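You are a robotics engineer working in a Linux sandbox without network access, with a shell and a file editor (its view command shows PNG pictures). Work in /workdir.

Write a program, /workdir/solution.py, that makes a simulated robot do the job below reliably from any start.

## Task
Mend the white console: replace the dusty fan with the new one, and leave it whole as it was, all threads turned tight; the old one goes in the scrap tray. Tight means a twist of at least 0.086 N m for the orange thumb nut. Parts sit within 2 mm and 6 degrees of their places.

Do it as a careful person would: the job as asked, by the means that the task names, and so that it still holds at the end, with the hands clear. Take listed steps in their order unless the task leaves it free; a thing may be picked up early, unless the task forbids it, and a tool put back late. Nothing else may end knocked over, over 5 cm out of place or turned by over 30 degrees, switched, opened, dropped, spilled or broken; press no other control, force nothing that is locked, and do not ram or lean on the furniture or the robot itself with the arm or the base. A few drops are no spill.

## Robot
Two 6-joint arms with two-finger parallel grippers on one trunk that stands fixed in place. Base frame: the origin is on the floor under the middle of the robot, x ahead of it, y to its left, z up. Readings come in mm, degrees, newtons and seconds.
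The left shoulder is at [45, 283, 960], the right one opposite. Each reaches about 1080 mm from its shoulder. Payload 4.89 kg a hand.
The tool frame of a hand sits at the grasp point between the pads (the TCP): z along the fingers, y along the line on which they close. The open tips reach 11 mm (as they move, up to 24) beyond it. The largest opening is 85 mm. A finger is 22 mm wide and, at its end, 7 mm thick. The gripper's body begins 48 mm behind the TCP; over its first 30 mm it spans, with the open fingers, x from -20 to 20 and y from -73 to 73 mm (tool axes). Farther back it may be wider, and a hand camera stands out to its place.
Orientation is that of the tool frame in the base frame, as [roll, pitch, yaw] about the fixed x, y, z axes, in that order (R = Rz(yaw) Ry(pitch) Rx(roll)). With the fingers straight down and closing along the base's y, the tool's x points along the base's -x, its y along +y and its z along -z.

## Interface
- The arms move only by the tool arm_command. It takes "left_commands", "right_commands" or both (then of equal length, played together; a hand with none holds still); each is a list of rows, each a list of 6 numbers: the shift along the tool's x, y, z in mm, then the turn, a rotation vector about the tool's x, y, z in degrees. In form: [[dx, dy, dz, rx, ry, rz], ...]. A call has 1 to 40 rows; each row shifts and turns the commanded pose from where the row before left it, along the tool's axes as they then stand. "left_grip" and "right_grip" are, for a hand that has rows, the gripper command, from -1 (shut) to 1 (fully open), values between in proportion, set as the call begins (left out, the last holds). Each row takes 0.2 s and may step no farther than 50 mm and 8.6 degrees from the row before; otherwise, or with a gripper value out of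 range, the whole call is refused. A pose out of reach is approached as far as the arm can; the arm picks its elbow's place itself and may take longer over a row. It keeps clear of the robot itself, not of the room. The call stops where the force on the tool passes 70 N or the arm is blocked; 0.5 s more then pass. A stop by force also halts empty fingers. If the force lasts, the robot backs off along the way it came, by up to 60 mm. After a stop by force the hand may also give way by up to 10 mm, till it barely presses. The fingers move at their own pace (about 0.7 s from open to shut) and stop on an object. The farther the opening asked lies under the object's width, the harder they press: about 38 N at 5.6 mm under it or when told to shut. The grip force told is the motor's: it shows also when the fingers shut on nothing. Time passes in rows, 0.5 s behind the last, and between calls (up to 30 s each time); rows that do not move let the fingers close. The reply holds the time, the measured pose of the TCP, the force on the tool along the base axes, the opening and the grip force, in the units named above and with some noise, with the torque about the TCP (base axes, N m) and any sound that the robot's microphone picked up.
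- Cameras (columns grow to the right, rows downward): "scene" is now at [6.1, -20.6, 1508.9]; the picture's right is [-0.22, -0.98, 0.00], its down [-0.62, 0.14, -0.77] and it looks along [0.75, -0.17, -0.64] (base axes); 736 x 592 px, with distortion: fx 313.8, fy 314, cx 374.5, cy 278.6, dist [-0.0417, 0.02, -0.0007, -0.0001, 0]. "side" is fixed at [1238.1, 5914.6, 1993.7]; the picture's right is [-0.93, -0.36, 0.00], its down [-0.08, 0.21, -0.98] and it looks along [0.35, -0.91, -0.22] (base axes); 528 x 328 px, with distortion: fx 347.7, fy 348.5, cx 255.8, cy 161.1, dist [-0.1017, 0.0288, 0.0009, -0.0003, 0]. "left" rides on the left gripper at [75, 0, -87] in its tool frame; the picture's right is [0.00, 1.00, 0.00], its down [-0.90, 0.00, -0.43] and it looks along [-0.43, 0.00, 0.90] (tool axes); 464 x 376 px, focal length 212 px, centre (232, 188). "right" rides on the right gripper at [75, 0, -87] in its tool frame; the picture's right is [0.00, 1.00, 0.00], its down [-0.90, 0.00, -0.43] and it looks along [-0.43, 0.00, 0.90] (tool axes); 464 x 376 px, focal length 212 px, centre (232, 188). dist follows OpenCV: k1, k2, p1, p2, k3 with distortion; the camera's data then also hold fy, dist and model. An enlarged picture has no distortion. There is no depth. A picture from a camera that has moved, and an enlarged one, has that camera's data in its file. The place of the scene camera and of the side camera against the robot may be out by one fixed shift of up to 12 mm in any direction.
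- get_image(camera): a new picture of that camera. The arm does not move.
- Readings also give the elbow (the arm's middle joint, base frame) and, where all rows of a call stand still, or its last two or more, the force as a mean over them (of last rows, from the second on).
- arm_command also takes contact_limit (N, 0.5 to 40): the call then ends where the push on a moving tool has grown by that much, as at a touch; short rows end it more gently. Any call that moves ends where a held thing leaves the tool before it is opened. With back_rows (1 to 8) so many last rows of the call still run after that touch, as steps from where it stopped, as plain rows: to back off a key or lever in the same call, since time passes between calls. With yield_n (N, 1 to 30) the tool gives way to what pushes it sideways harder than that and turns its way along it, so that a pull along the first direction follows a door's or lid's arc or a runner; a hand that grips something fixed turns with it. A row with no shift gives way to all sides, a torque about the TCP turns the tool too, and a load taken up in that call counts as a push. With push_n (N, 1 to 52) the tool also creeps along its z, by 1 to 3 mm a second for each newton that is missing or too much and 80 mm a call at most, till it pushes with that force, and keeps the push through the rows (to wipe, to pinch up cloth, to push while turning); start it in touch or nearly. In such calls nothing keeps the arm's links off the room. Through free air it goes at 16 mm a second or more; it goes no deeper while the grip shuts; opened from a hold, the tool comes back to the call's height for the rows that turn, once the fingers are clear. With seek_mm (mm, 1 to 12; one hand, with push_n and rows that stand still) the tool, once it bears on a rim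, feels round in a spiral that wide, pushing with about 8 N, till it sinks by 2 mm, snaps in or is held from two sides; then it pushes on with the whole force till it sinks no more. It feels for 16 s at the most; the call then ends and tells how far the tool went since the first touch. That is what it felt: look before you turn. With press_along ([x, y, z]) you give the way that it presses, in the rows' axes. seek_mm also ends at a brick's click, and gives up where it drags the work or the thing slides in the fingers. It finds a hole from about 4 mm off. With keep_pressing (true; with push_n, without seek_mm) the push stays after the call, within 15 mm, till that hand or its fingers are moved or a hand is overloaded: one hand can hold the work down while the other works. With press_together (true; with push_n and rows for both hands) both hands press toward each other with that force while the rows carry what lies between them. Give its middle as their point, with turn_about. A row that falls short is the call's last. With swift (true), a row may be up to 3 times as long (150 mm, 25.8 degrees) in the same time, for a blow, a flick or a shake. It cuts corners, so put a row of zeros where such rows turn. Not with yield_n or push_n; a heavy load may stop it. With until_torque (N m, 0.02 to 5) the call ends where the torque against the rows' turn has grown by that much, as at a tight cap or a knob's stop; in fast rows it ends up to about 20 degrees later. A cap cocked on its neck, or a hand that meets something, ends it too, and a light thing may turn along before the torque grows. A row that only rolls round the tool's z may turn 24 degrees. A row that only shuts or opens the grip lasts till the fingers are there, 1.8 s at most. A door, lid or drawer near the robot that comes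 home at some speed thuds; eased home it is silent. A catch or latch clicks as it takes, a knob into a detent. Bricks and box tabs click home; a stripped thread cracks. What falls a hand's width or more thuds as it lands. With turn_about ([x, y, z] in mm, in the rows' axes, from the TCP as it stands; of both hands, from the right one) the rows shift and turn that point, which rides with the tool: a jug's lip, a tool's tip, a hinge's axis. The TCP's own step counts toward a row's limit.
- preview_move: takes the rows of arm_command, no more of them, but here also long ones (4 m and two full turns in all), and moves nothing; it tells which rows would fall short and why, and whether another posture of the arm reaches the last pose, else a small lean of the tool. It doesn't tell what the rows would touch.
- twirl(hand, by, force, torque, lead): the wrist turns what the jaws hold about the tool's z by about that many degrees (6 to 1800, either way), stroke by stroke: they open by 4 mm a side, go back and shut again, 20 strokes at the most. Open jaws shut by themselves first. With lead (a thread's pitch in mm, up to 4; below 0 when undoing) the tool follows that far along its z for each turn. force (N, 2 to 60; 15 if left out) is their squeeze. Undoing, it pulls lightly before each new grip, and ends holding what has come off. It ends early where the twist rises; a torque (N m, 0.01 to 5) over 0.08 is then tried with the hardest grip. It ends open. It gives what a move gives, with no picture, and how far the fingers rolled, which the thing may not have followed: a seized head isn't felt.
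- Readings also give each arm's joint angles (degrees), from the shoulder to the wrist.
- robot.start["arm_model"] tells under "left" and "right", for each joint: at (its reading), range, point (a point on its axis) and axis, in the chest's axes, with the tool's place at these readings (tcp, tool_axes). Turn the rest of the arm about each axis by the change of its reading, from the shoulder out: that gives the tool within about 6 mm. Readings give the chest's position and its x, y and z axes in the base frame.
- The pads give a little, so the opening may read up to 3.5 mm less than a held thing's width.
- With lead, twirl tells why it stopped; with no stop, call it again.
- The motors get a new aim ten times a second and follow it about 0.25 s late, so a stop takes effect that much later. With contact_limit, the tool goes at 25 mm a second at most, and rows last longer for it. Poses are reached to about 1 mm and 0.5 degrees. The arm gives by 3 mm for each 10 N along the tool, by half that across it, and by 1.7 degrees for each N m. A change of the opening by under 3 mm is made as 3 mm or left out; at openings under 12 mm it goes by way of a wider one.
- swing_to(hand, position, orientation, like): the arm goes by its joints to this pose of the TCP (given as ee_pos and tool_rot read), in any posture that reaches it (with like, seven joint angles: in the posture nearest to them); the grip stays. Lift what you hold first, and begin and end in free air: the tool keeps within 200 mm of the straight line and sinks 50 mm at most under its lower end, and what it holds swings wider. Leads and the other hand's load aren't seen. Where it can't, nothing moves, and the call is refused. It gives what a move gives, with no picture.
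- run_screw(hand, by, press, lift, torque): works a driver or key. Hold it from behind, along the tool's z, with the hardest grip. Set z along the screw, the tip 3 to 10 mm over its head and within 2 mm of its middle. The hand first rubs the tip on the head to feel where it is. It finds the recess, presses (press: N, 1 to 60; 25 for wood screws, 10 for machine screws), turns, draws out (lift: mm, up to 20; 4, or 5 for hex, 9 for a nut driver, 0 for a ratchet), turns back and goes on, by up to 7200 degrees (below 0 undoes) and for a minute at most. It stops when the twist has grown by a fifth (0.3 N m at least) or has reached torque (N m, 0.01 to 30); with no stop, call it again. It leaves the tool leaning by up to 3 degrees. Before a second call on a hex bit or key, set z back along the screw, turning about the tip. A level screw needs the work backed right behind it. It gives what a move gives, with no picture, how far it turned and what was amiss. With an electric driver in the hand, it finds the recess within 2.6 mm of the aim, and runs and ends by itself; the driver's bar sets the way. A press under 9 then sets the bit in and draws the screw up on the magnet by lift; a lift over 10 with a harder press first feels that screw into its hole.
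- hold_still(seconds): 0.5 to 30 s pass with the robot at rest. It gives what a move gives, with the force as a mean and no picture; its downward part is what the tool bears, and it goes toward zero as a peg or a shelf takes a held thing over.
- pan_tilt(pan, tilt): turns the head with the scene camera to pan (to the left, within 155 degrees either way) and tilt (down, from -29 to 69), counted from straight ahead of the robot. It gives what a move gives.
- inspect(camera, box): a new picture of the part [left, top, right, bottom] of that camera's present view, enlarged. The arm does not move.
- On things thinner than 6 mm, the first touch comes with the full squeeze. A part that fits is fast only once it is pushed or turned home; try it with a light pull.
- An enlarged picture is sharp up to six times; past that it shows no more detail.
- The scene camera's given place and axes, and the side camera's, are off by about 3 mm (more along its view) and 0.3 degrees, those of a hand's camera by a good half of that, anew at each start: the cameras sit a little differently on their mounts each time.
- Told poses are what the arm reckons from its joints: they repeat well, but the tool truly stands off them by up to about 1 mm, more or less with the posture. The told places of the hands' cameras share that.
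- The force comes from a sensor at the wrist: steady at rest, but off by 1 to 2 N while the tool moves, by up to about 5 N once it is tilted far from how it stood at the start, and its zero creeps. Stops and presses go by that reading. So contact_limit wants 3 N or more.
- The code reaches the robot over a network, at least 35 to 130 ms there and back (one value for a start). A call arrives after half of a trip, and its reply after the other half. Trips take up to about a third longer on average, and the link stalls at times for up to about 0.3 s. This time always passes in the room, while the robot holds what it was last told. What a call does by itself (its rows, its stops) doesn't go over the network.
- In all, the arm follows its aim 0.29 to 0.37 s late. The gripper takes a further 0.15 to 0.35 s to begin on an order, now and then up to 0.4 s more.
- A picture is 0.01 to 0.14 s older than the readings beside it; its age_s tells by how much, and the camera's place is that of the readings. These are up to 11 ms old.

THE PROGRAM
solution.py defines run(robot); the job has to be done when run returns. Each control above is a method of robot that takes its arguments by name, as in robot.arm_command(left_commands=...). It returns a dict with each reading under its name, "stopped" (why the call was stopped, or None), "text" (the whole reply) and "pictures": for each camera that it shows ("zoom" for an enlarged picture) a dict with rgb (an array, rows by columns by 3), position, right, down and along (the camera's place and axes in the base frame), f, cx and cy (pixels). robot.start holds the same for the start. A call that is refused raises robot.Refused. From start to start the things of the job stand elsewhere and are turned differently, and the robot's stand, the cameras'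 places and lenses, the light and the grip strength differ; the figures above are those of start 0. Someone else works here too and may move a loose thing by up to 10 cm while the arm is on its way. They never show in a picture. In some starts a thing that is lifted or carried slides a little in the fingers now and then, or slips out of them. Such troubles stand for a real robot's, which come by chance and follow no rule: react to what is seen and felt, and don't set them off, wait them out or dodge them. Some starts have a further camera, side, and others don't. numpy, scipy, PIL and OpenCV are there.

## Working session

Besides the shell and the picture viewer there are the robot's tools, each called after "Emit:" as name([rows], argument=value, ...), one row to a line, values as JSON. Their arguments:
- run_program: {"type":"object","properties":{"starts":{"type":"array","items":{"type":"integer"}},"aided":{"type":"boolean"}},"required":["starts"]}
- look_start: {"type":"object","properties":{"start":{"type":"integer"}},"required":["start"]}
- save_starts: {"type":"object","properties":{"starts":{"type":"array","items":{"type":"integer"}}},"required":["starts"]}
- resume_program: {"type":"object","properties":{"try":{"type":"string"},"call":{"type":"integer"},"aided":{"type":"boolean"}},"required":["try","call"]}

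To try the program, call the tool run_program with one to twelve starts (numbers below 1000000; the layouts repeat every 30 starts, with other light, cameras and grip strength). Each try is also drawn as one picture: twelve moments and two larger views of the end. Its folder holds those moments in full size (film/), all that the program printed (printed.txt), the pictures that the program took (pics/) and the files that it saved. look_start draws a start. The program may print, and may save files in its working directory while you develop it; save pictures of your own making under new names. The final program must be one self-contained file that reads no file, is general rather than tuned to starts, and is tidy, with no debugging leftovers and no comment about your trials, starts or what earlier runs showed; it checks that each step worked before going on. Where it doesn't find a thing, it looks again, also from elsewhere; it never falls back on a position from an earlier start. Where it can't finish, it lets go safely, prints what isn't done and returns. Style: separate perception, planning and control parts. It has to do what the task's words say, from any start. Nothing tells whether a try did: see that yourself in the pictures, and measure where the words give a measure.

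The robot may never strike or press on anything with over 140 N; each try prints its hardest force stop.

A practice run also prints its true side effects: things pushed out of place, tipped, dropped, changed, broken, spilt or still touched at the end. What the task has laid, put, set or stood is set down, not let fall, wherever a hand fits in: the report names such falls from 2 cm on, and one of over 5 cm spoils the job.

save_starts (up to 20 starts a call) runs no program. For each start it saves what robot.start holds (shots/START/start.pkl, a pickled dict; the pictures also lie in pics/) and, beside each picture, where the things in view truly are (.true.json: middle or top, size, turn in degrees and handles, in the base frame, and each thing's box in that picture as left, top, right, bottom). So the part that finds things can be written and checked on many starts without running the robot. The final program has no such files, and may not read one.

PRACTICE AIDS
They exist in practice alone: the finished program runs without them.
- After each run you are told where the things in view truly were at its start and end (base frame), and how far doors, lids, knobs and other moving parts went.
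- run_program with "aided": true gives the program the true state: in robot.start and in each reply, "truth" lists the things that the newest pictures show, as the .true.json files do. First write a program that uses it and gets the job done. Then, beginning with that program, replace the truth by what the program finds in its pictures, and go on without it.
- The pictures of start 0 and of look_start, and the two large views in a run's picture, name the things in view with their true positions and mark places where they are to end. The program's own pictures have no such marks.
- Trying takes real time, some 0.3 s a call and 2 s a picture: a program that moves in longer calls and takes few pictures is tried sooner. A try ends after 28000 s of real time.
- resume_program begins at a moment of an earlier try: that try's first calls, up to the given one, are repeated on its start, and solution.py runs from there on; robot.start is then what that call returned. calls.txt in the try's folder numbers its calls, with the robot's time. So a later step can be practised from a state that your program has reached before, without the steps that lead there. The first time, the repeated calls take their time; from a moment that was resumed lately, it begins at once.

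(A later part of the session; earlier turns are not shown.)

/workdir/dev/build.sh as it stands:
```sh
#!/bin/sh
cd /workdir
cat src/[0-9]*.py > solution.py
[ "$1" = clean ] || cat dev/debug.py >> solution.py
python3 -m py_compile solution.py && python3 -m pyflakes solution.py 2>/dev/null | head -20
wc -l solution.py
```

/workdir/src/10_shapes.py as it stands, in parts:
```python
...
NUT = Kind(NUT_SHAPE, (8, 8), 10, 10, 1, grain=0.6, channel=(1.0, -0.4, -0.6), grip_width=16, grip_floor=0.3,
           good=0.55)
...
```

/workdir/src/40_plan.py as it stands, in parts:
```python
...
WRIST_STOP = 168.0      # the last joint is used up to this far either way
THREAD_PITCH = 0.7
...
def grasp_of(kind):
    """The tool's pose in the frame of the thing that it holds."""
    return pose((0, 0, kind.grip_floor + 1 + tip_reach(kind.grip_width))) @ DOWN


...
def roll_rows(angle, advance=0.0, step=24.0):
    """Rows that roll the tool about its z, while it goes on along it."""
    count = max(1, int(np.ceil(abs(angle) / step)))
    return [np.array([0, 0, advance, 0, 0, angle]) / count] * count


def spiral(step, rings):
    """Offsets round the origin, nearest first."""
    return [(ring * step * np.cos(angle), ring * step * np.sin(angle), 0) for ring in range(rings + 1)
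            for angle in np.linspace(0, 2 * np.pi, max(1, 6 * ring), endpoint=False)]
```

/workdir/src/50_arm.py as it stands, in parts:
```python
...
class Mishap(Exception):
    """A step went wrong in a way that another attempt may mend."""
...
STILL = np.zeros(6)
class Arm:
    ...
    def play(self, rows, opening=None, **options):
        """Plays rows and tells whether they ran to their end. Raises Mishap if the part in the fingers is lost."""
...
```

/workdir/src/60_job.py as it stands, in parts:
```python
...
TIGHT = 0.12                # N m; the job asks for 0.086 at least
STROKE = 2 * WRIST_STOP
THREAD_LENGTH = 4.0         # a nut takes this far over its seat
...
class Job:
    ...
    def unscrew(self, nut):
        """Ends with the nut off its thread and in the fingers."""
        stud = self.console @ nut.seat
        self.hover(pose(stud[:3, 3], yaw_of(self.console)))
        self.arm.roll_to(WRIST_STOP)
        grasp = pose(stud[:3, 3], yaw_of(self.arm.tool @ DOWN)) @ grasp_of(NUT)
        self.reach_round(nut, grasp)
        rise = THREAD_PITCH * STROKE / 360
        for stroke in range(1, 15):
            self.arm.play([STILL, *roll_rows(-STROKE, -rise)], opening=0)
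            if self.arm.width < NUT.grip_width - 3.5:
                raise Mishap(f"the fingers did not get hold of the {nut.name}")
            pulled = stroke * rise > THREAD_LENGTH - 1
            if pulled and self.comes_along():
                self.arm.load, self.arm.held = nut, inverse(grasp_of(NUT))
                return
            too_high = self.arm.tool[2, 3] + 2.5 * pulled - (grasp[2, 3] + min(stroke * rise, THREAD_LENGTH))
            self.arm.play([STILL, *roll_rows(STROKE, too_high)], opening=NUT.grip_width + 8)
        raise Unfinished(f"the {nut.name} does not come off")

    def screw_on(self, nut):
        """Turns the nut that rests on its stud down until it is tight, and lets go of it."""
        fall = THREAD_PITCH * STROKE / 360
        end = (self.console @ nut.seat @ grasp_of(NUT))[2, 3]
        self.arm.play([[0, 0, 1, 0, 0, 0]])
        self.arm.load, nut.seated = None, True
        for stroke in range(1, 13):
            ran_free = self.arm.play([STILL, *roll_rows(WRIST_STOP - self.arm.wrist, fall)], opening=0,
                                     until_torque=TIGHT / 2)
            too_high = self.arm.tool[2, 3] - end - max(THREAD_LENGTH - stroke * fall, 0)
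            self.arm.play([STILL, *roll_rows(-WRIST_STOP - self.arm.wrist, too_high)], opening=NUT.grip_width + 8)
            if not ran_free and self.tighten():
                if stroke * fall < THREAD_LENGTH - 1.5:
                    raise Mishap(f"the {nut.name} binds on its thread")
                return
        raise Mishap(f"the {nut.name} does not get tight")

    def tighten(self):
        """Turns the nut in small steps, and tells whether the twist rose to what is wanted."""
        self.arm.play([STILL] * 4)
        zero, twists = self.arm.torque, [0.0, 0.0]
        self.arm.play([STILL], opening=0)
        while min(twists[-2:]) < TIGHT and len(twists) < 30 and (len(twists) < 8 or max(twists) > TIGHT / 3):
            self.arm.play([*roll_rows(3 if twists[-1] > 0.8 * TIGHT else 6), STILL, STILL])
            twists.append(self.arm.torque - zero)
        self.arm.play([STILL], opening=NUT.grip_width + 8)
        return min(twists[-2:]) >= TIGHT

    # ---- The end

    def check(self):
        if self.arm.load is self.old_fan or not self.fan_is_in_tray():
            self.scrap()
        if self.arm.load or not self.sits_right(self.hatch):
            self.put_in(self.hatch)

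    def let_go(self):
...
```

```bash
cd /workdir && ls runs/ && dev/full 019 'screw_on' 'put_in' 175 | head -120
```

```text
003_start21
004_start0
005_start0
006_start0
007_start0
008_start0
009_start0
010_start0
011_start12
011_start18
012_start18
013_start0
014_start0
015_start0
016_start0
017_start1
018_start3
019_start3
screw_on second nut t359 #201
  #202 t360  n1 {} [25.27 24.86  4.65] y-139.04 t0.37 j-168 F [-0.7, -1.1, 2.2] Tz 0.0 w 14.7 34.3 
  #203 t364  n15 {'torque': 0.06, 't_grip': -1.0} [25.13 24.86  3.85] y-114.84 t0.36 j168 F [0.3, -1.4, -0.2] Tz 0.01 w 14.7 32.9 
      TRUE orange thumb nut [ 25.51  25.09 -20.95] y-136.74 t0.07 tilt 0 {}
  #204 t369  n15 {'t_grip': -0.44} [24.92 24.93  3.75] y-138.94 t0.34 j-168 F [0.1, -0.5, -0.8] Tz -0.01 w 24.0 0.2 
  #205 t374  n15 {'torque': 0.06, 't_grip': -1.0} [25.14 24.43  3.15] y-115.14 t0.27 j168 F [0.6, -0.6, -1.8] Tz 0.02 w 16.0 33.9 
      TRUE orange thumb nut [ 25.51  25.09 -20.95] y-112.74 t0.07 tilt 0 {}
  #206 t378  n16 {'t_grip': -0.44} [25.14 24.43  3.65] y-138.84 t0.39 j-168 F [-0.6, -0.3, -1.3] Tz 0.0 w 24.0 0.0 
  #207 t384  n16 {'torque': 0.06, 't_grip': -1.0} [24.99 24.43  3.05] y-114.84 t0.08 j168 F [0.6, 0.0, -1.3] Tz 0.02 w 14.7 34.3 
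      TRUE orange thumb nut [ 25.51  25.09 -21.95] y-90.74 t0.07 tilt 0 {}
  #208 t388  n15 {'t_grip': -0.44} [24.99 24.43  3.65] y-139.04 t0.35 j-168 F [0.3, -0.3, -1.3] Tz -0.01 w 24.0 0.1 
  #209 t394  n15 {'torque': 0.06, 't_grip': -1.0} [25.07 24.36  2.75] y-115.04 t0.22 j168 F [-0.6, -0.8, -0.3] Tz 0.01 w 16.0 34.4 
      TRUE orange thumb nut [ 25.51  25.09 -22.95] y-66.74 t0.07 tilt 0 {}
  #210 t398  n16 {'t_grip': -0.44} [25.28 24.72  2.15] y-138.74 t0.39 j-168 F [0.6, -1.1, -1.1] Tz -0.01 w 24.0 0.1 
  #211 t404  n16 {'torque': 0.06, 't_grip': -1.0} [25.14 24.86  1.65] y-114.84 t0.37 j168 F [1.2, 0.4, -1.6] Tz -0.01 w 14.7 34.1 
      TRUE orange thumb nut [ 25.51  25.09 -22.95] y-44.74 t0.07 tilt 0 {}
  #212 t408  n15 {'t_grip': -0.44} [25.28 25.    2.15] y-139.24 t0.39 j-168 F [1.0, -0.5, -1.4] Tz -0.01 w 24.0 0.1 
  #213 t415  n15 {'torque': 0.06, 't_grip': -1.0} [25.13 25.    1.55] y-114.94 t0.36 j168 F [-0.2, -0.9, -3.4] Tz -0.02 w 16.0 33.7 
      TRUE orange thumb nut [ 25.51  25.09 -23.95] y-19.74 t0.07 tilt 0 {}
  #214 t420  n15 {'t_grip': -0.44} [25.35 25.21  1.75] y-138.84 t0.47 j-168 F [-0.1, -1.2, -0.8] Tz 0.0 w 24.0 0.1 
  #215 t423  n16 {'torque': 0.06, 't_grip': -1.0} [25.06 24.79  1.35] y79.06 t0.26 j-26 F [0.1, -1.0, -0.9] Tz -0.01 w 15.2 33.7 stopped in row 10 the torque grew by the amoun
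      TRUE orange thumb nut [ 25.51  25.09 -23.95] y-164.74 t0.07 tilt 0 {}
  #216 t426  n7 {'t_grip': -0.44} [24.71 24.57  0.45] y-137.34 t0.25 j-170 F [0.5, -0.6, -0.7] Tz 0.0 w 24.0 0.0 
      TRUE orange thumb nut [ 25.51  25.09 -23.95] y-163.74 t0.07 tilt 0 {}
tighten  t426 #216
  #217 t428  n4 {} [25.   24.86 -0.45] y-137.44 t0.25 j-170 F [0.9, -0.7, -0.3] Tz 0.0 w 24.0 0.0 
  #218 t430  n1 {'t_grip': -1.0} [25.07 24.79 -0.55] y-137.44 t0.38 j-170 F [1.0, -1.1, -0.4] Tz -0.02 w 15.2 34.3 
  #219 t431  n3 {} [25.   24.72 -0.55] y-143.14 t0.35 j-164 F [0.1, -0.4, -0.4] Tz -0.01 w 14.7 33.9 
      TRUE orange thumb nut [ 25.51  25.09 -23.95] y-168.74 t0.07 tilt 0 {}
  #220 t432  n3 {} [25.   24.72 -0.55] y-149.04 t0.53 j-158 F [0.8, -2.1, -0.5] Tz -0.03 w 14.7 33.9 
      TRUE orange thumb nut [ 25.51  25.09 -23.95] y-173.74 t0.07 tilt 0 {}
  #221 t434  n3 {} [25.07 24.79 -0.55] y-155.14 t0.35 j-152 F [-0.2, -1.2, 0.8] Tz 0.03 w 14.7 34.1 
      TRUE orange thumb nut [ 25.51  25.09 -23.95] y-178.74 t0.07 tilt 0 {}
  #222 t435  n3 {} [25.07 24.79 -0.55] y-161.14 t0.26 j-146 F [0.0, 0.5, -0.3] Tz 0.04 w 14.7 33.7 
      TRUE orange thumb nut [ 25.51  25.09 -23.95] y175.26 t0.07 tilt 0 {}
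  #223 t436  n3 {} [25.07 24.79 -0.65] y-167.24 t0.36 j-140 F [0.7, 0.1, 0.0] Tz 0.03 w 14.7 33.8 
      TRUE orange thumb nut [ 25.51  25.09 -23.95] y170.26 t0.07 tilt 0 {}
  #224 t438  n3 {} [25.   24.86 -0.65] y-172.94 t0.44 j-134 F [0.0, -1.1, 0.2] Tz 0.02 w 14.7 34.2 
      TRUE orange thumb nut [ 25.51  25.09 -23.95] y165.26 t0.07 tilt 0 {}
  #225 t439  n1 {'t_grip': -0.44} [25.   24.86 -0.65] y-173.44 t0.34 j-134 F [0.7, -1.4, -0.6] Tz 0.0 w 24.0 0.0 
      TRUE orange thumb nut [ 25.51  25.09 -23.95] y164.26 t0.07 tilt 0 {}
  #226 t441  n14 {'torque': 0.06, 't_grip': -1.0} [25.   24.86 -0.55] y-174.54 t0.34 j-132 F [-0.3, -0.3, 0.0] Tz -0.17 w 14.7 33.6 stopped in row 3 the torque grew by the amo
      TRUE orange thumb nut [ 25.51  25.09 -23.95] y163.26 t0.07 tilt 0 {}
  #227 t443  n3 {'t_grip': -0.44} [25.07 24.79  0.95] y-138.34 t0.34 j-169 F [0.7, -1.3, -0.6] Tz -0.02 w 24.0 0.0 
tighten  t443 #227
  #228 t444  n4 {} [25.07 24.79  0.95] y-138.44 t0.34 j-169 F [0.7, -1.1, -0.7] Tz -0.01 w 24.0 0.0 
  #229 t446  n1 {'t_grip': -1.0} [25.07 24.79  0.95] y-138.34 t0.33 j-169 F [-0.1, -1.2, 0.0] Tz 0.04 w 15.7 34.1 
  #230 t447  n3 {} [25.14 24.72  0.95] y-144.04 t0.52 j-163 F [0.9, -1.3, -1.1] Tz 0.1 w 15.7 34.0 
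      TRUE orange thumb nut [ 25.51  25.09 -23.95] y158.26 t0.07 tilt 0 {}
  #231 t449  n3 {} [25.14 24.72  0.95] y-147.14 t0.48 j-160 F [0.3, -1.2, -0.9] Tz 0.07 w 15.7 33.4 
      TRUE orange thumb nut [ 25.51  25.09 -23.95] y155.26 t0.07 tilt 0 {}
  #232 t450  n3 {} [25.14 24.72  0.95] y-152.94 t0.45 j-154 F [1.4, -0.4, -1.3] Tz 0.12 w 15.7 33.7 
      TRUE orange thumb nut [ 25.51  25.09 -23.95] y149.26 t0.07 tilt 0 {}
  #233 t451  n3 {} [25.14 24.86  0.85] y-156.04 t0.53 j-151 F [1.7, 0.0, -0.7] Tz 0.1 w 15.7 33.9 
      TRUE orange thumb nut [ 25.51  25.09 -23.95] y147.26 t0.07 tilt 0 {}
  #234 t453  n3 {} [25.21 24.79  0.85] y-158.84 t0.53 j-148 F [0.8, -0.4, -0.7] Tz 0.11 w 15.7 33.4 
      TRUE orange thumb nut [ 25.51  25.09 -23.95] y144.26 t0.07 tilt 0 {}
  #235 t454  n3 {} [25.07 24.79  0.85] y-161.94 t0.53 j-145 F [0.6, -0.7, -0.9] Tz 0.13 w 15.7 33.7 
      TRUE orange thumb nut [ 25.51  25.09 -23.95] y142.26 t0.07 tilt 0 {}
  #236 t456  n1 {'t_grip': -0.44} [25.07 24.79  0.85] y-162.14 t0.55 j-145 F [0.1, -0.5, -0.7] Tz -0.01 w 24.3 0.0 
  #237 t457  n2 {} [24.52 24.26 49.35] y-162.14 t0.45 j-145 F [0.1, -0.9, -1.1] Tz -0.01 w 24.3 0.1 
  #238 t460  n9 {} [24.74 24.47 49.75] y-0.04 t0.28 j53 F [0.2, -1.2, -0.7] Tz -0.01 w 24.3 0.0 
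  #239 t461  n1 {'t_grip': 1.0} [-0.26  0.1  50.  ] y-0.04 t0.27 j54 F [0.9, -1.0, -1.1] Tz -0.01 w 85.1 0.1 
    fit v5 CONSOLE [ 0.19 -0.25 -0.04] y-0.09 t0.01 vs guess [ 0.19 -0.25 -0.04  0.    0.01 -0.09] q [1.0] seen 0.96 0.1s
    fit v6 NUT [ 24.96  24.99 -25.  ] y-0.00 t0.01 vs guess [-0.04 -0.01  0.   -0.    0.01 -0.  ] q [0.95, 0.21, 0.16] seen 0.78 0.0s
STEP 11 call 241
put_in first nut t461 #241
screw_on first nut t485 #259
  #260 t486  n1 {} [-25.48 -25.17   3.7 ] y-137.85 t0.49 j-168 F [-4.0, -0.2, 2.4] Tz -0.02 w 15.2 33.8 
  #261 t491  n15 {'torque': 0.06, 't_grip': -1.0} [-25.26 -25.24   2.9 ] y-113.55 t0.65 j168 F [0.2, -0.5, -0.8] Tz 0.01 w 14.7 34.3 
      TRUE orange thumb nut [-24.53 -25.08 -21.  ] y-136.65 t0.07 tilt 0 {}
  #262 t495  n15 {'t_grip': -0.44} [-25.05 -25.02   3.9 ] y-138.25 t0.77 j-168 F [0.3, -0.9, -0.2] Tz -0.01 w 24.0 0.1 
  #263 t500  n15 {'torque': 0.06, 't_grip': -1.0} [-25.2  -24.88   3.4 ] y-113.75 t0.47 j168 F [0.1, -0.9, -0.1] Tz 0.02 w 16.0 33.6 
      TRUE orange thumb nut [-24.53 -25.08 -21.  ] y-110.65 t0.07 tilt 0 {}
  #264 t504  n15 {'t_grip': -0.44} [-24.92 -24.6    4.3 ] y-137.85 t0.49 j-168 F [0.3, -0.3, -0.3] Tz 0.0 w 24.0 0.1 
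  #265 t510  n16 {'torque': 0.06, 't_grip': -1.0} [-25.06 -24.74   3.6 ] y-114.05 t0.47 j168 F [0.1, 0.2, -0.9] Tz 0.0 w 14.7 33.7 
      TRUE orange thumb nut [-24.53 -25.08 -22.  ] y-90.65 t0.07 tilt 0 {}
      TRUE white console [  0.82   0.57 -66.96] y0.35 t0.07 tilt 0 {}
  #266 t514  n16 {'t_grip': -0.44} [-24.63 -24.6    2.6 ] y-137.65 t0.49 j-168 F [0.2, -0.8, -1.2] Tz 0.0 w 24.0 0.1 
  #267 t519  n16 {'torque': 0.06, 't_grip': -1.0} [-24.98 -25.38   1.9 ] y-114.05 t0.45 j168 F [0.1, -1.3, -1.4] Tz 0.01 w 16.0 33.9 
      TRUE orange thumb nut [-24.53 -25.07 -23.  ] y-66.65 t0.07 tilt 0 {}
  #268 t523  n16 {'t_grip': -0.44} [-24.98 -24.95   2.6 ] y-137.75 t0.52 j-168 F [0.3, -0.4, -1.6] Tz -0.01 w 24.0 0.0 
  #269 t529  n16 {'torque': 0.06, 't_grip': -1.0} [-24.7  -24.81   2.1 ] y-114.25 t0.47 j168 F [0.6, -1.4, -0.9] Tz 0.0 w 14.7 34.1 
      TRUE orange thumb nut [-24.53 -25.07 -23.  ] y-44.65 t0.07 tilt 0 {}
  #270 t533  n16 {'t_grip': -0.44} [-24.7  -24.81   1.3 ] y-137.65 t0.49 j-168 F [0.2, -1.8, -0.7] Tz 0.0 w 24.0 0.0 
  #271 t536  n16 {'torque': 0.06, 't_grip': -1.0} [-24.91 -25.59   1.1 ] y114.65 t0.60 j-61 F [0.2, -0.5, -0.2] Tz -0.01 w 16.0 33.6 stopped in row 8 the torque grew by the am
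      TRUE orange thumb nut [-24.53 -25.07 -23.  ] y-152.65 t0.07 tilt 0 {}
  #272 t538  n6 {'t_grip': -0.44} [-24.84 -25.52   0.4 ] y-136.75 t0.77 j-169 F [0.4, -0.7, -0.7] Tz -0.01 w 24.0 0.0 
      TRUE orange thumb nut [-24.53 -25.07 -23.  ] y-151.65 t0.07 tilt 0 {}
tighten  t538 #272
  #273 t540  n4 {} [-24.77 -25.45   0.6 ] y-136.85 t0.71 j-169 F [-0.2, -0.8, -0.2] Tz -0.01 w 24.0 0.1 
  #274 t541  n1 {'t_grip': -1.0} [-25.12 -25.09   0.6 ] y-136.85 t0.79 j-169 F [-0.5, 0.9, 0.2] Tz 0.01 w 15.7 33.3 
  #275 t543  n3 {} [-25.05 -25.16   0.6 ] y-142.85 t0.65 j-163 F [-1.6, -0.5, -0.2] Tz 0.02 w 15.2 33.7 
      TRUE orange thumb nut [-24.53 -25.07 -23.  ] y-158.65 t0.07 tilt 0 {}
  #276 t544  n3 {} [-25.05 -25.16   0.6 ] y-149.05 t0.58 j-157 F [-0.3, -0.1, -0.8] Tz 0.0 w 15.2 33.5 
      TRUE orange thumb nut [-24.53 -25.07 -23.  ] y-165.65 t0.07 tilt 0 {}
  #277 t545  n3 {} [-25.05 -25.16   0.6 ] y-154.85 t0.67 j-151 F [0.1, -0.8, -1.4] Tz 0.0 w 15.2 33.6 
      TRUE orange thumb nut [-24.53 -25.07 -23.  ] y-172.65 t0.07 tilt 0 {}
  #278 t547  n3 {} [-25.05 -25.16   0.6 ] y-160.95 t0.68 j-145 F [1.8, 0.1, -0.7] Tz 0.03 w 15.2 33.9 
      TRUE orange thumb nut [-24.53 -25.07 -23.  ] y-179.65 t0.07 tilt 0 {}
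  #279 t548  n3 {} [-25.12 -25.24   0.5 ] y-166.75 t0.67 j-139 F [1.7, -0.3, -0.3] Tz 0.0 w 15.2 33.4 
      TRUE orange thumb nut [-24.53 -25.07 -23.  ] y174.35 t0.07 tilt 0 {}
  #280 t550  n3 {} [-25.12 -25.24   0.5 ] y-172.75 t0.58 j-133 F [1.6, -0.3, -0.9] Tz 0.01 w 14.7 33.7 
      TRUE orange thumb nut [-24.53 -25.07 -23.  ] y167.35 t0.07 tilt 0 {}
  #281 t551  n1 {'t_grip': -0.44} [-25.05 -25.16   0.6 ] y-172.75 t0.57 j-133 F [0.7, -0.6, -1.0] Tz 0.0 w 24.0 0.2 
  #282 t556  n14 {'torque': 0.06, 't_grip': -1.0} [-25.12 -25.09  -0.  ] y-114.05 t0.60 j168 F [0.8, 0.0, 2.1] Tz 0.01 w 14.7 33.6 
      TRUE orange thumb nut [-24.53 -25.07 -24.  ] y-135.65 t0.07 tilt 0 {}
  #283 t561  n16 {'t_grip': -0.44} [-24.91 -25.3   -0.8 ] y-137.85 t0.49 j-168 F [0.5, -0.9, -0.4] Tz 0.01 w 24.0 0.1 
  #284 t563  n16 {'torque': 0.06, 't_grip': -1.0} [-25.05 -25.02  -0.7 ] y174.75 t0.56 j-121 F [-0.5, -0.5, -1.0] Tz -0.06 w 16.0 33.9 stopped in row 4 the torque grew by the 
      TRUE orange thumb nut [-24.53 -25.07 -24.  ] y177.35 t0.07 tilt 0 {}
  #285 t564  n3 {'t_grip': -0.44} [-25.05 -25.31   0.2 ] y-137.15 t0.36 j-169 F [0.1, -1.0, -0.8] Tz -0.01 w 24.0 0.1 
      TRUE orange thumb nut [-24.53 -25.07 -24.  ] y178.35 t0.07 tilt 0 {}
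tighten  t564 #285
  #286 t566  n4 {} [-24.98 -25.38   0.2 ] y-137.15 t0.36 j-169 F [0.1, -1.3, -1.1] Tz -0.01 w 24.0 0.1 
  #287 t568  n1 {'t_grip': -1.0} [-25.05 -25.31   0.2 ] y-137.15 t0.36 j-169 F [0.6, -0.6, -0.6] Tz 0.0 w 16.0 34.0 
  #288 t569  n3 {} [-25.05 -25.31   0.2 ] y-143.25 t0.35 j-163 F [1.0, -0.5, -1.0] Tz 0.03 w 16.0 34.0 
      TRUE orange thumb nut [-24.53 -25.07 -24.  ] y172.35 t0.07 tilt 0 {}
  #289 t570  n3 {} [-25.05 -25.31   0.1 ] y-149.25 t0.35 j-157 F [1.1, -1.0, -1.0] Tz 0.01 w 16.0 33.8 
      TRUE orange thumb nut [-24.53 -25.07 -24.  ] y167.35 t0.07 tilt 0 {}
  #290 t572  n3 {} [-25.05 -25.31   0.1 ] y-155.15 t0.26 j-151 F [0.4, -0.6, -1.2] Tz 0.02 w 16.0 33.8 
```

```bash
cd /workdir && ls runs/019*/ | head -80; cat runs/019*/printed.txt
```

```text
calls.txt
film
film.png
fits.pkl
log.txt
pics
printed.txt
solution.py
state10.pkl
state11.pkl
state12.pkl
state13.pkl
state14.pkl
v001.pkl
v002.pkl
v003.pkl
v004.pkl
v005.pkl
v006.pkl
v007.pkl
v008.pkl
v009.pkl
v010.pkl
v011.pkl
v012.pkl
v013.pkl
v014.pkl
v015.pkl
v016.pkl
v017.pkl
v018.pkl
v019.pkl
v020.pkl
v021.pkl
time 650.8 calls 344 views 21
```

```bash
cd /workdir && dev/full 019 'screw_on' 'put_in' 175 | tail -n +121 | grep -v TRUE | head -60; dev/full 019 'screw_on first' 'put_in' 175 | grep TRUE | tail -12
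```

```text
  #291 t573  n3 {} [-25.05 -25.31   0.1 ] y-161.15 t0.33 j-145 F [0.2, -1.3, -0.2] Tz 0.0 w 16.0 34.0 
  #292 t574  n3 {} [-24.98 -25.23   0.1 ] y-167.35 t0.32 j-139 F [1.1, -0.7, -1.0] Tz 0.01 w 15.7 34.3 
  #293 t576  n3 {} [-24.98 -25.23  -0.  ] y-173.35 t0.32 j-133 F [0.1, -0.6, -0.2] Tz -0.04 w 15.2 33.8 
  #294 t577  n1 {'t_grip': -0.44} [-24.98 -25.23   0.1 ] y-173.25 t0.41 j-133 F [0.6, -0.1, -0.6] Tz -0.02 w 24.0 0.1 
  #295 t579  n14 {'torque': 0.06, 't_grip': -1.0} [-24.91 -25.3    0.1 ] y-177.15 t0.47 j-129 F [1.5, -1.4, -1.0] Tz -0.13 w 14.7 33.7 stopped in row 3 the torque grew by the 
  #296 t581  n3 {'t_grip': -0.44} [-24.77 -25.02   0.4 ] y-136.65 t0.29 j-169 F [0.5, -0.6, -0.5] Tz 0.0 w 24.0 0.0 
tighten  t581 #296
  #297 t582  n4 {} [-24.84 -25.09   0.4 ] y-136.75 t0.35 j-169 F [0.6, -0.5, -0.6] Tz 0.0 w 24.0 0.0 
  #298 t584  n1 {'t_grip': -1.0} [-24.77 -25.16   0.4 ] y-136.65 t0.27 j-169 F [0.9, -1.3, -0.8] Tz 0.11 w 15.2 33.7 
  #299 t585  n3 {} [-24.77 -25.16   0.4 ] y-142.75 t0.29 j-163 F [0.4, -1.5, -1.2] Tz 0.09 w 15.2 33.9 
  #300 t587  n3 {} [-24.77 -25.16   0.3 ] y-148.65 t0.20 j-157 F [0.0, -1.0, -1.1] Tz 0.12 w 15.2 33.9 
  #301 t588  n3 {} [-24.77 -25.16   0.3 ] y-151.65 t0.29 j-154 F [0.5, -0.5, -0.9] Tz 0.13 w 15.2 33.7 
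  #302 t590  n1 {'t_grip': -0.44} [-24.77 -25.16   0.4 ] y-152.15 t0.29 j-154 F [0.0, -0.6, -1.0] Tz 0.0 w 24.0 0.1 
  #303 t591  n2 {} [-24.75 -25.12  50.2 ] y-152.15 t0.27 j-154 F [0.1, -1.7, -1.9] Tz 0.01 w 24.0 0.0 
  #304 t593  n9 {} [-25.1  -25.06  50.6 ] y0.25 t0.59 j54 F [0.4, -0.7, -1.2] Tz -0.01 w 24.0 0.1 
  #305 t595  n1 {'t_grip': 1.0} [-0.08 -0.01 49.54] y0.25 t0.43 j53 F [0.3, -0.6, -0.7] Tz 0.0 w 85.1 0.0 
    fit v11 CONSOLE [ 0.17 -0.04  0.03] y-0.00 t0.02 vs guess [ 0.17 -0.04  0.03  0.   -0.02 -0.  ] q [1.0] seen 0.95 0.1s
    fit v12 NUT [-25.02 -24.98 -25.  ] y-1.26 t0.00 vs guess [-0.02  0.02  0.    0.    0.   -1.26] q [0.92, 0.39, 0.19] seen 0.77 0.0s
STEP 12 call 307
put_in dust filter t595 #307
      TRUE orange thumb nut [-24.53 -25.07 -23.  ] y167.35 t0.07 tilt 0 {}
      TRUE orange thumb nut [-24.53 -25.07 -24.  ] y-135.65 t0.07 tilt 0 {}
      TRUE orange thumb nut [-24.53 -25.07 -24.  ] y177.35 t0.07 tilt 0 {}
      TRUE orange thumb nut [-24.53 -25.07 -24.  ] y178.35 t0.07 tilt 0 {}
      TRUE orange thumb nut [-24.53 -25.07 -24.  ] y172.35 t0.07 tilt 0 {}
      TRUE orange thumb nut [-24.53 -25.07 -24.  ] y167.35 t0.07 tilt 0 {}
      TRUE orange thumb nut [-24.53 -25.07 -24.  ] y161.35 t0.07 tilt 0 {}
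      TRUE orange thumb nut [-24.53 -25.07 -24.  ] y159.35 t0.07 tilt 0 {}
      TRUE orange thumb nut [-24.53 -25.07 -24.  ] y160.35 t0.07 tilt 0 {}
      TRUE orange thumb nut [-24.53 -25.07 -24.  ] y154.35 t0.07 tilt 0 {}
      TRUE orange thumb nut [-24.53 -25.07 -24.  ] y148.35 t0.07 tilt 0 {}
      TRUE orange thumb nut [-24.53 -25.07 -24.  ] y145.35 t0.07 tilt 0 {}
```

View /workdir/runs/019_start3/film.png

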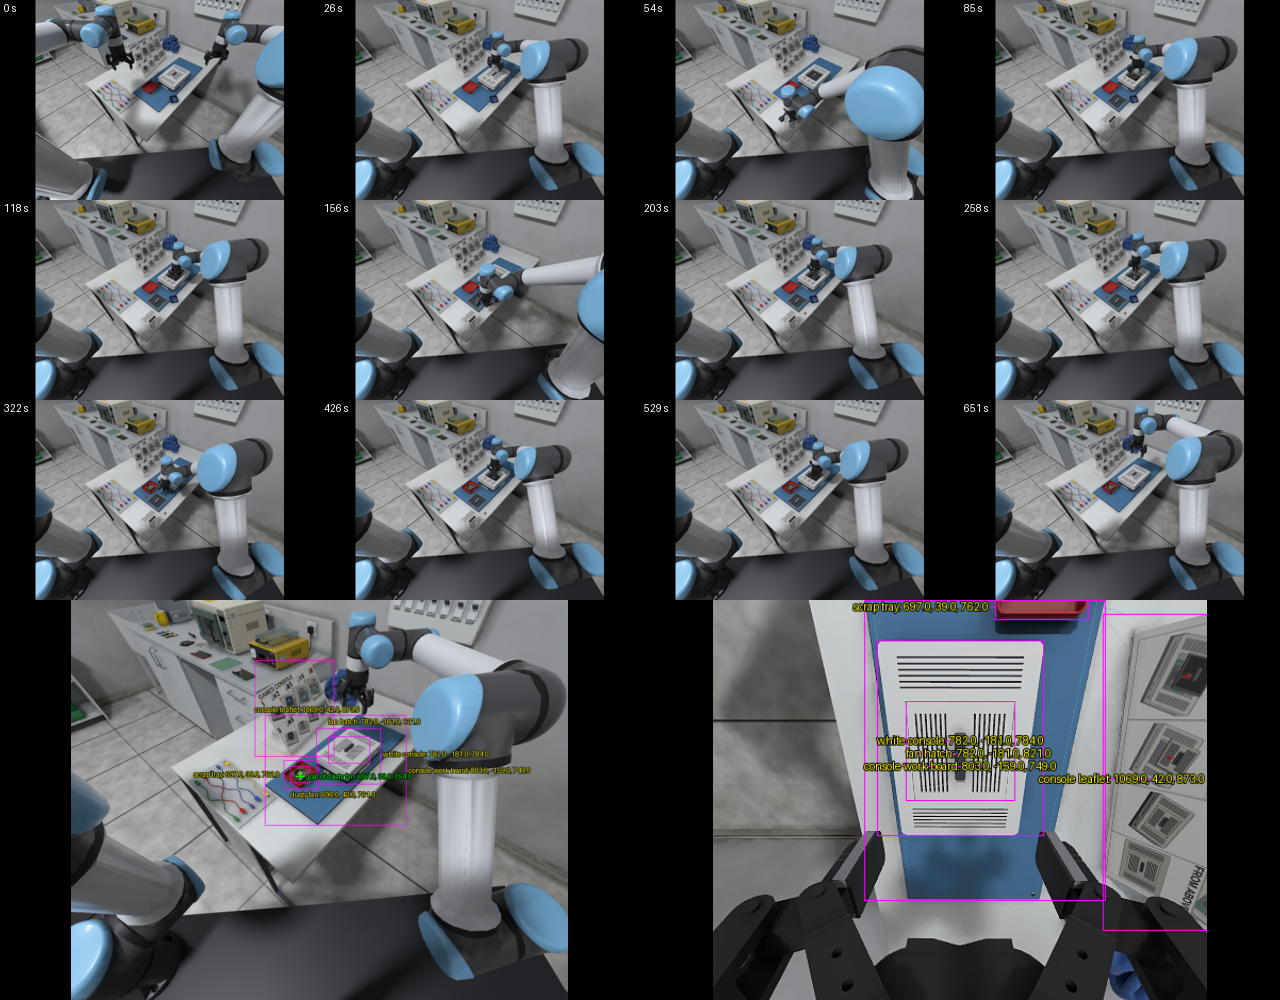

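```bash
cd /workdir && dev/full 019 '#284' '#303' 150; dev/full 019 '#214' '#237' 150 | head -5; grep -n "thumb nut" runs/019*/log.txt | tail -3 | cut -c1-300
```

```text
  #284 t563  n16 {'torque': 0.06, 't_grip': -1.0} [-25.05 -25.02  -0.7 ] y174.75 t0.56 j-121 F [-0.5, -0.5, -1.0] Tz -0.06 w 16.0 33.9 stopped in row 
      TRUE orange thumb nut [-24.53 -25.07 -24.  ] y177.35 t0.07 tilt 0 {}
  #285 t564  n3 {'t_grip': -0.44} [-25.05 -25.31   0.2 ] y-137.15 t0.36 j-169 F [0.1, -1.0, -0.8] Tz -0.01 w 24.0 0.1 
      TRUE orange thumb nut [-24.53 -25.07 -24.  ] y178.35 t0.07 tilt 0 {}
tighten  t564 #285
  #286 t566  n4 {} [-24.98 -25.38   0.2 ] y-137.15 t0.36 j-169 F [0.1, -1.3, -1.1] Tz -0.01 w 24.0 0.1 
  #287 t568  n1 {'t_grip': -1.0} [-25.05 -25.31   0.2 ] y-137.15 t0.36 j-169 F [0.6, -0.6, -0.6] Tz 0.0 w 16.0 34.0 
  #288 t569  n3 {} [-25.05 -25.31   0.2 ] y-143.25 t0.35 j-163 F [1.0, -0.5, -1.0] Tz 0.03 w 16.0 34.0 
      TRUE orange thumb nut [-24.53 -25.07 -24.  ] y172.35 t0.07 tilt 0 {}
  #289 t570  n3 {} [-25.05 -25.31   0.1 ] y-149.25 t0.35 j-157 F [1.1, -1.0, -1.0] Tz 0.01 w 16.0 33.8 
      TRUE orange thumb nut [-24.53 -25.07 -24.  ] y167.35 t0.07 tilt 0 {}
  #290 t572  n3 {} [-25.05 -25.31   0.1 ] y-155.15 t0.26 j-151 F [0.4, -0.6, -1.2] Tz 0.02 w 16.0 33.8 
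      TRUE orange thumb nut [-24.53 -25.07 -24.  ] y161.35 t0.07 tilt 0 {}
  #291 t573  n3 {} [-25.05 -25.31   0.1 ] y-161.15 t0.33 j-145 F [0.2, -1.3, -0.2] Tz 0.0 w 16.0 34.0 
      TRUE orange thumb nut [-24.53 -25.07 -24.  ] y159.35 t0.07 tilt 0 {}
  #292 t574  n3 {} [-24.98 -25.23   0.1 ] y-167.35 t0.32 j-139 F [1.1, -0.7, -1.0] Tz 0.01 w 15.7 34.3 
  #293 t576  n3 {} [-24.98 -25.23  -0.  ] y-173.35 t0.32 j-133 F [0.1, -0.6, -0.2] Tz -0.04 w 15.2 33.8 
  #294 t577  n1 {'t_grip': -0.44} [-24.98 -25.23   0.1 ] y-173.25 t0.41 j-133 F [0.6, -0.1, -0.6] Tz -0.02 w 24.0 0.1 
  #295 t579  n14 {'torque': 0.06, 't_grip': -1.0} [-24.91 -25.3    0.1 ] y-177.15 t0.47 j-129 F [1.5, -1.4, -1.0] Tz -0.13 w 14.7 33.7 stopped in row 
      TRUE orange thumb nut [-24.53 -25.07 -24.  ] y160.35 t0.07 tilt 0 {}
  #296 t581  n3 {'t_grip': -0.44} [-24.77 -25.02   0.4 ] y-136.65 t0.29 j-169 F [0.5, -0.6, -0.5] Tz 0.0 w 24.0 0.0 
tighten  t581 #296
  #297 t582  n4 {} [-24.84 -25.09   0.4 ] y-136.75 t0.35 j-169 F [0.6, -0.5, -0.6] Tz 0.0 w 24.0 0.0 
  #298 t584  n1 {'t_grip': -1.0} [-24.77 -25.16   0.4 ] y-136.65 t0.27 j-169 F [0.9, -1.3, -0.8] Tz 0.11 w 15.2 33.7 
  #299 t585  n3 {} [-24.77 -25.16   0.4 ] y-142.75 t0.29 j-163 F [0.4, -1.5, -1.2] Tz 0.09 w 15.2 33.9 
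      TRUE orange thumb nut [-24.53 -25.07 -24.  ] y154.35 t0.07 tilt 0 {}
  #300 t587  n3 {} [-24.77 -25.16   0.3 ] y-148.65 t0.20 j-157 F [0.0, -1.0, -1.1] Tz 0.12 w 15.2 33.9 
      TRUE orange thumb nut [-24.53 -25.07 -24.  ] y148.35 t0.07 tilt 0 {}
  #301 t588  n3 {} [-24.77 -25.16   0.3 ] y-151.65 t0.29 j-154 F [0.5, -0.5, -0.9] Tz 0.13 w 15.2 33.7 
      TRUE orange thumb nut [-24.53 -25.07 -24.  ] y145.35 t0.07 tilt 0 {}
  #302 t590  n1 {'t_grip': -0.44} [-24.77 -25.16   0.4 ] y-152.15 t0.29 j-154 F [0.0, -0.6, -1.0] Tz 0.0 w 24.0 0.1 
  #303 t591  n2 {} [-24.75 -25.12  50.2 ] y-152.15 t0.27 j-154 F [0.1, -1.7, -1.9] Tz 0.01 w 24.0 0.0 
  #214 t420  n15 {'t_grip': -0.44} [25.35 25.21  1.75] y-138.84 t0.47 j-168 F [-0.1, -1.2, -0.8] Tz 0.0 w 24.0 0.1 
  #215 t423  n16 {'torque': 0.06, 't_grip': -1.0} [25.06 24.79  1.35] y79.06 t0.26 j-26 F [0.1, -1.0, -0.9] Tz -0.01 w 15.2 33.7 stopped in row 10 the
      TRUE orange thumb nut [ 25.51  25.09 -23.95] y-164.74 t0.07 tilt 0 {}
  #216 t426  n7 {'t_grip': -0.44} [24.71 24.57  0.45] y-137.34 t0.25 j-170 F [0.5, -0.6, -0.7] Tz 0.0 w 24.0 0.0 
      TRUE orange thumb nut [ 25.51  25.09 -23.95] y-163.74 t0.07 tilt 0 {}
225:      TRUE orange thumb nut [-24.53 -25.07 -24.  ] y154.35 t0.07 tilt 0 {}
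227:      TRUE orange thumb nut [-24.53 -25.07 -24.  ] y148.35 t0.07 tilt 0 {}
229:      TRUE orange thumb nut [-24.53 -25.07 -24.  ] y145.35 t0.07 tilt 0 {}
```

```bash
cd /workdir && ls dev; for r in 014 015 016; do echo == $r; grep -c . runs/$r*/log.txt; done; dev/full 016 'experiment|screw_on|#1' 'zzzz' 150 | head -90
```

```text
build.sh
cal.pkl
debug.py
full
g12
g18
geo.py
lg
lib0.py
mont.py
resume.py
scenes0.png
scenes1.png
scenes2.png
t.png
tv.py
== 014
== 015
== 016grep: runs/014*/log.txt: No such file or directory
grep: runs/015*/log.txt: No such file or directory
grep: runs/016*/log.txt: No such file or directory
sed: can't read /workdir/runs/016*/log.txt: No such file or directory
```

```bash
cd /workdir && python3 - <<'E'
p='src/60_job.py'; s=open(p).read()
a=s.index('    def screw_on(self, nut):'); b=s.index('    # ---- The end')
s=s[:a]+'''    def screw_on(self, nut):
        """Turns the nut that rests on its stud down until it is tight, and lets go of it."""
        end = (self.console @ nut.seat @ grasp_of(NUT))[2, 3]
        self.arm.play([[0, 0, 1, 0, 0, 0]])
        self.arm.load, nut.seated = None, True
        to_go = THREAD_LENGTH
        for _ in range(14):
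            start = self.arm.wrist
            ran_free = self.arm.play([STILL, *roll_rows(WRIST_STOP - start, travel_in(STROKE))], opening=0,
                                     until_torque=TIGHT / 2)
            to_go = max(to_go - travel_in(self.arm.wrist - start), 0)
            too_high = self.arm.tool[2, 3] - end - to_go
            self.arm.play([STILL, *roll_rows(-WRIST_STOP - self.arm.wrist, too_high)], opening=NUT.grip_width + 8)
            if not ran_free and self.tighten():
                if to_go > 2:
                    raise Mishap(f"the {nut.name} binds on its thread")
                return
        raise Mishap(f"the {nut.name} does not get tight")

    def tighten(self):
        """Turns the nut in small steps, and tells whether the twist rose to what is wanted.

        The twist is read with the hand at rest, when it is no more than what the thread holds.
        """
        self.arm.play([STILL] * 4)
        zero, twists = self.arm.torque, [0.0, 0.0]
        self.arm.play([STILL], opening=0)
        while min(twists[-2:]) < TIGHT and len(twists) < (40 if max(twists) > TIGHT / 3 else 14):
            self.arm.play([*roll_rows(3 if twists[-1] > 0.8 * TIGHT else 6), STILL, STILL])
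            twists.append(self.arm.torque - zero)
        self.arm.play([STILL], opening=NUT.grip_width + 8)
        return min(twists[-2:]) >= TIGHT

'''+s[b:]
s=s.replace("rise = THREAD_PITCH * STROKE / 360","rise = travel_in(STROKE)")
open(p,'w').write(s)
p='src/40_plan.py'; s=open(p).read()
s=s.replace('''def spiral(step, rings):''','''def travel_in(angle):
    """How far a nut goes along its thread in a turn by this angle."""
    return THREAD_PITCH * angle / 360


def spiral(step, rings):''')
open(p,'w').write(s)
E
dev/build.sh; nproc
```

```text
1434 solution.py
2
```

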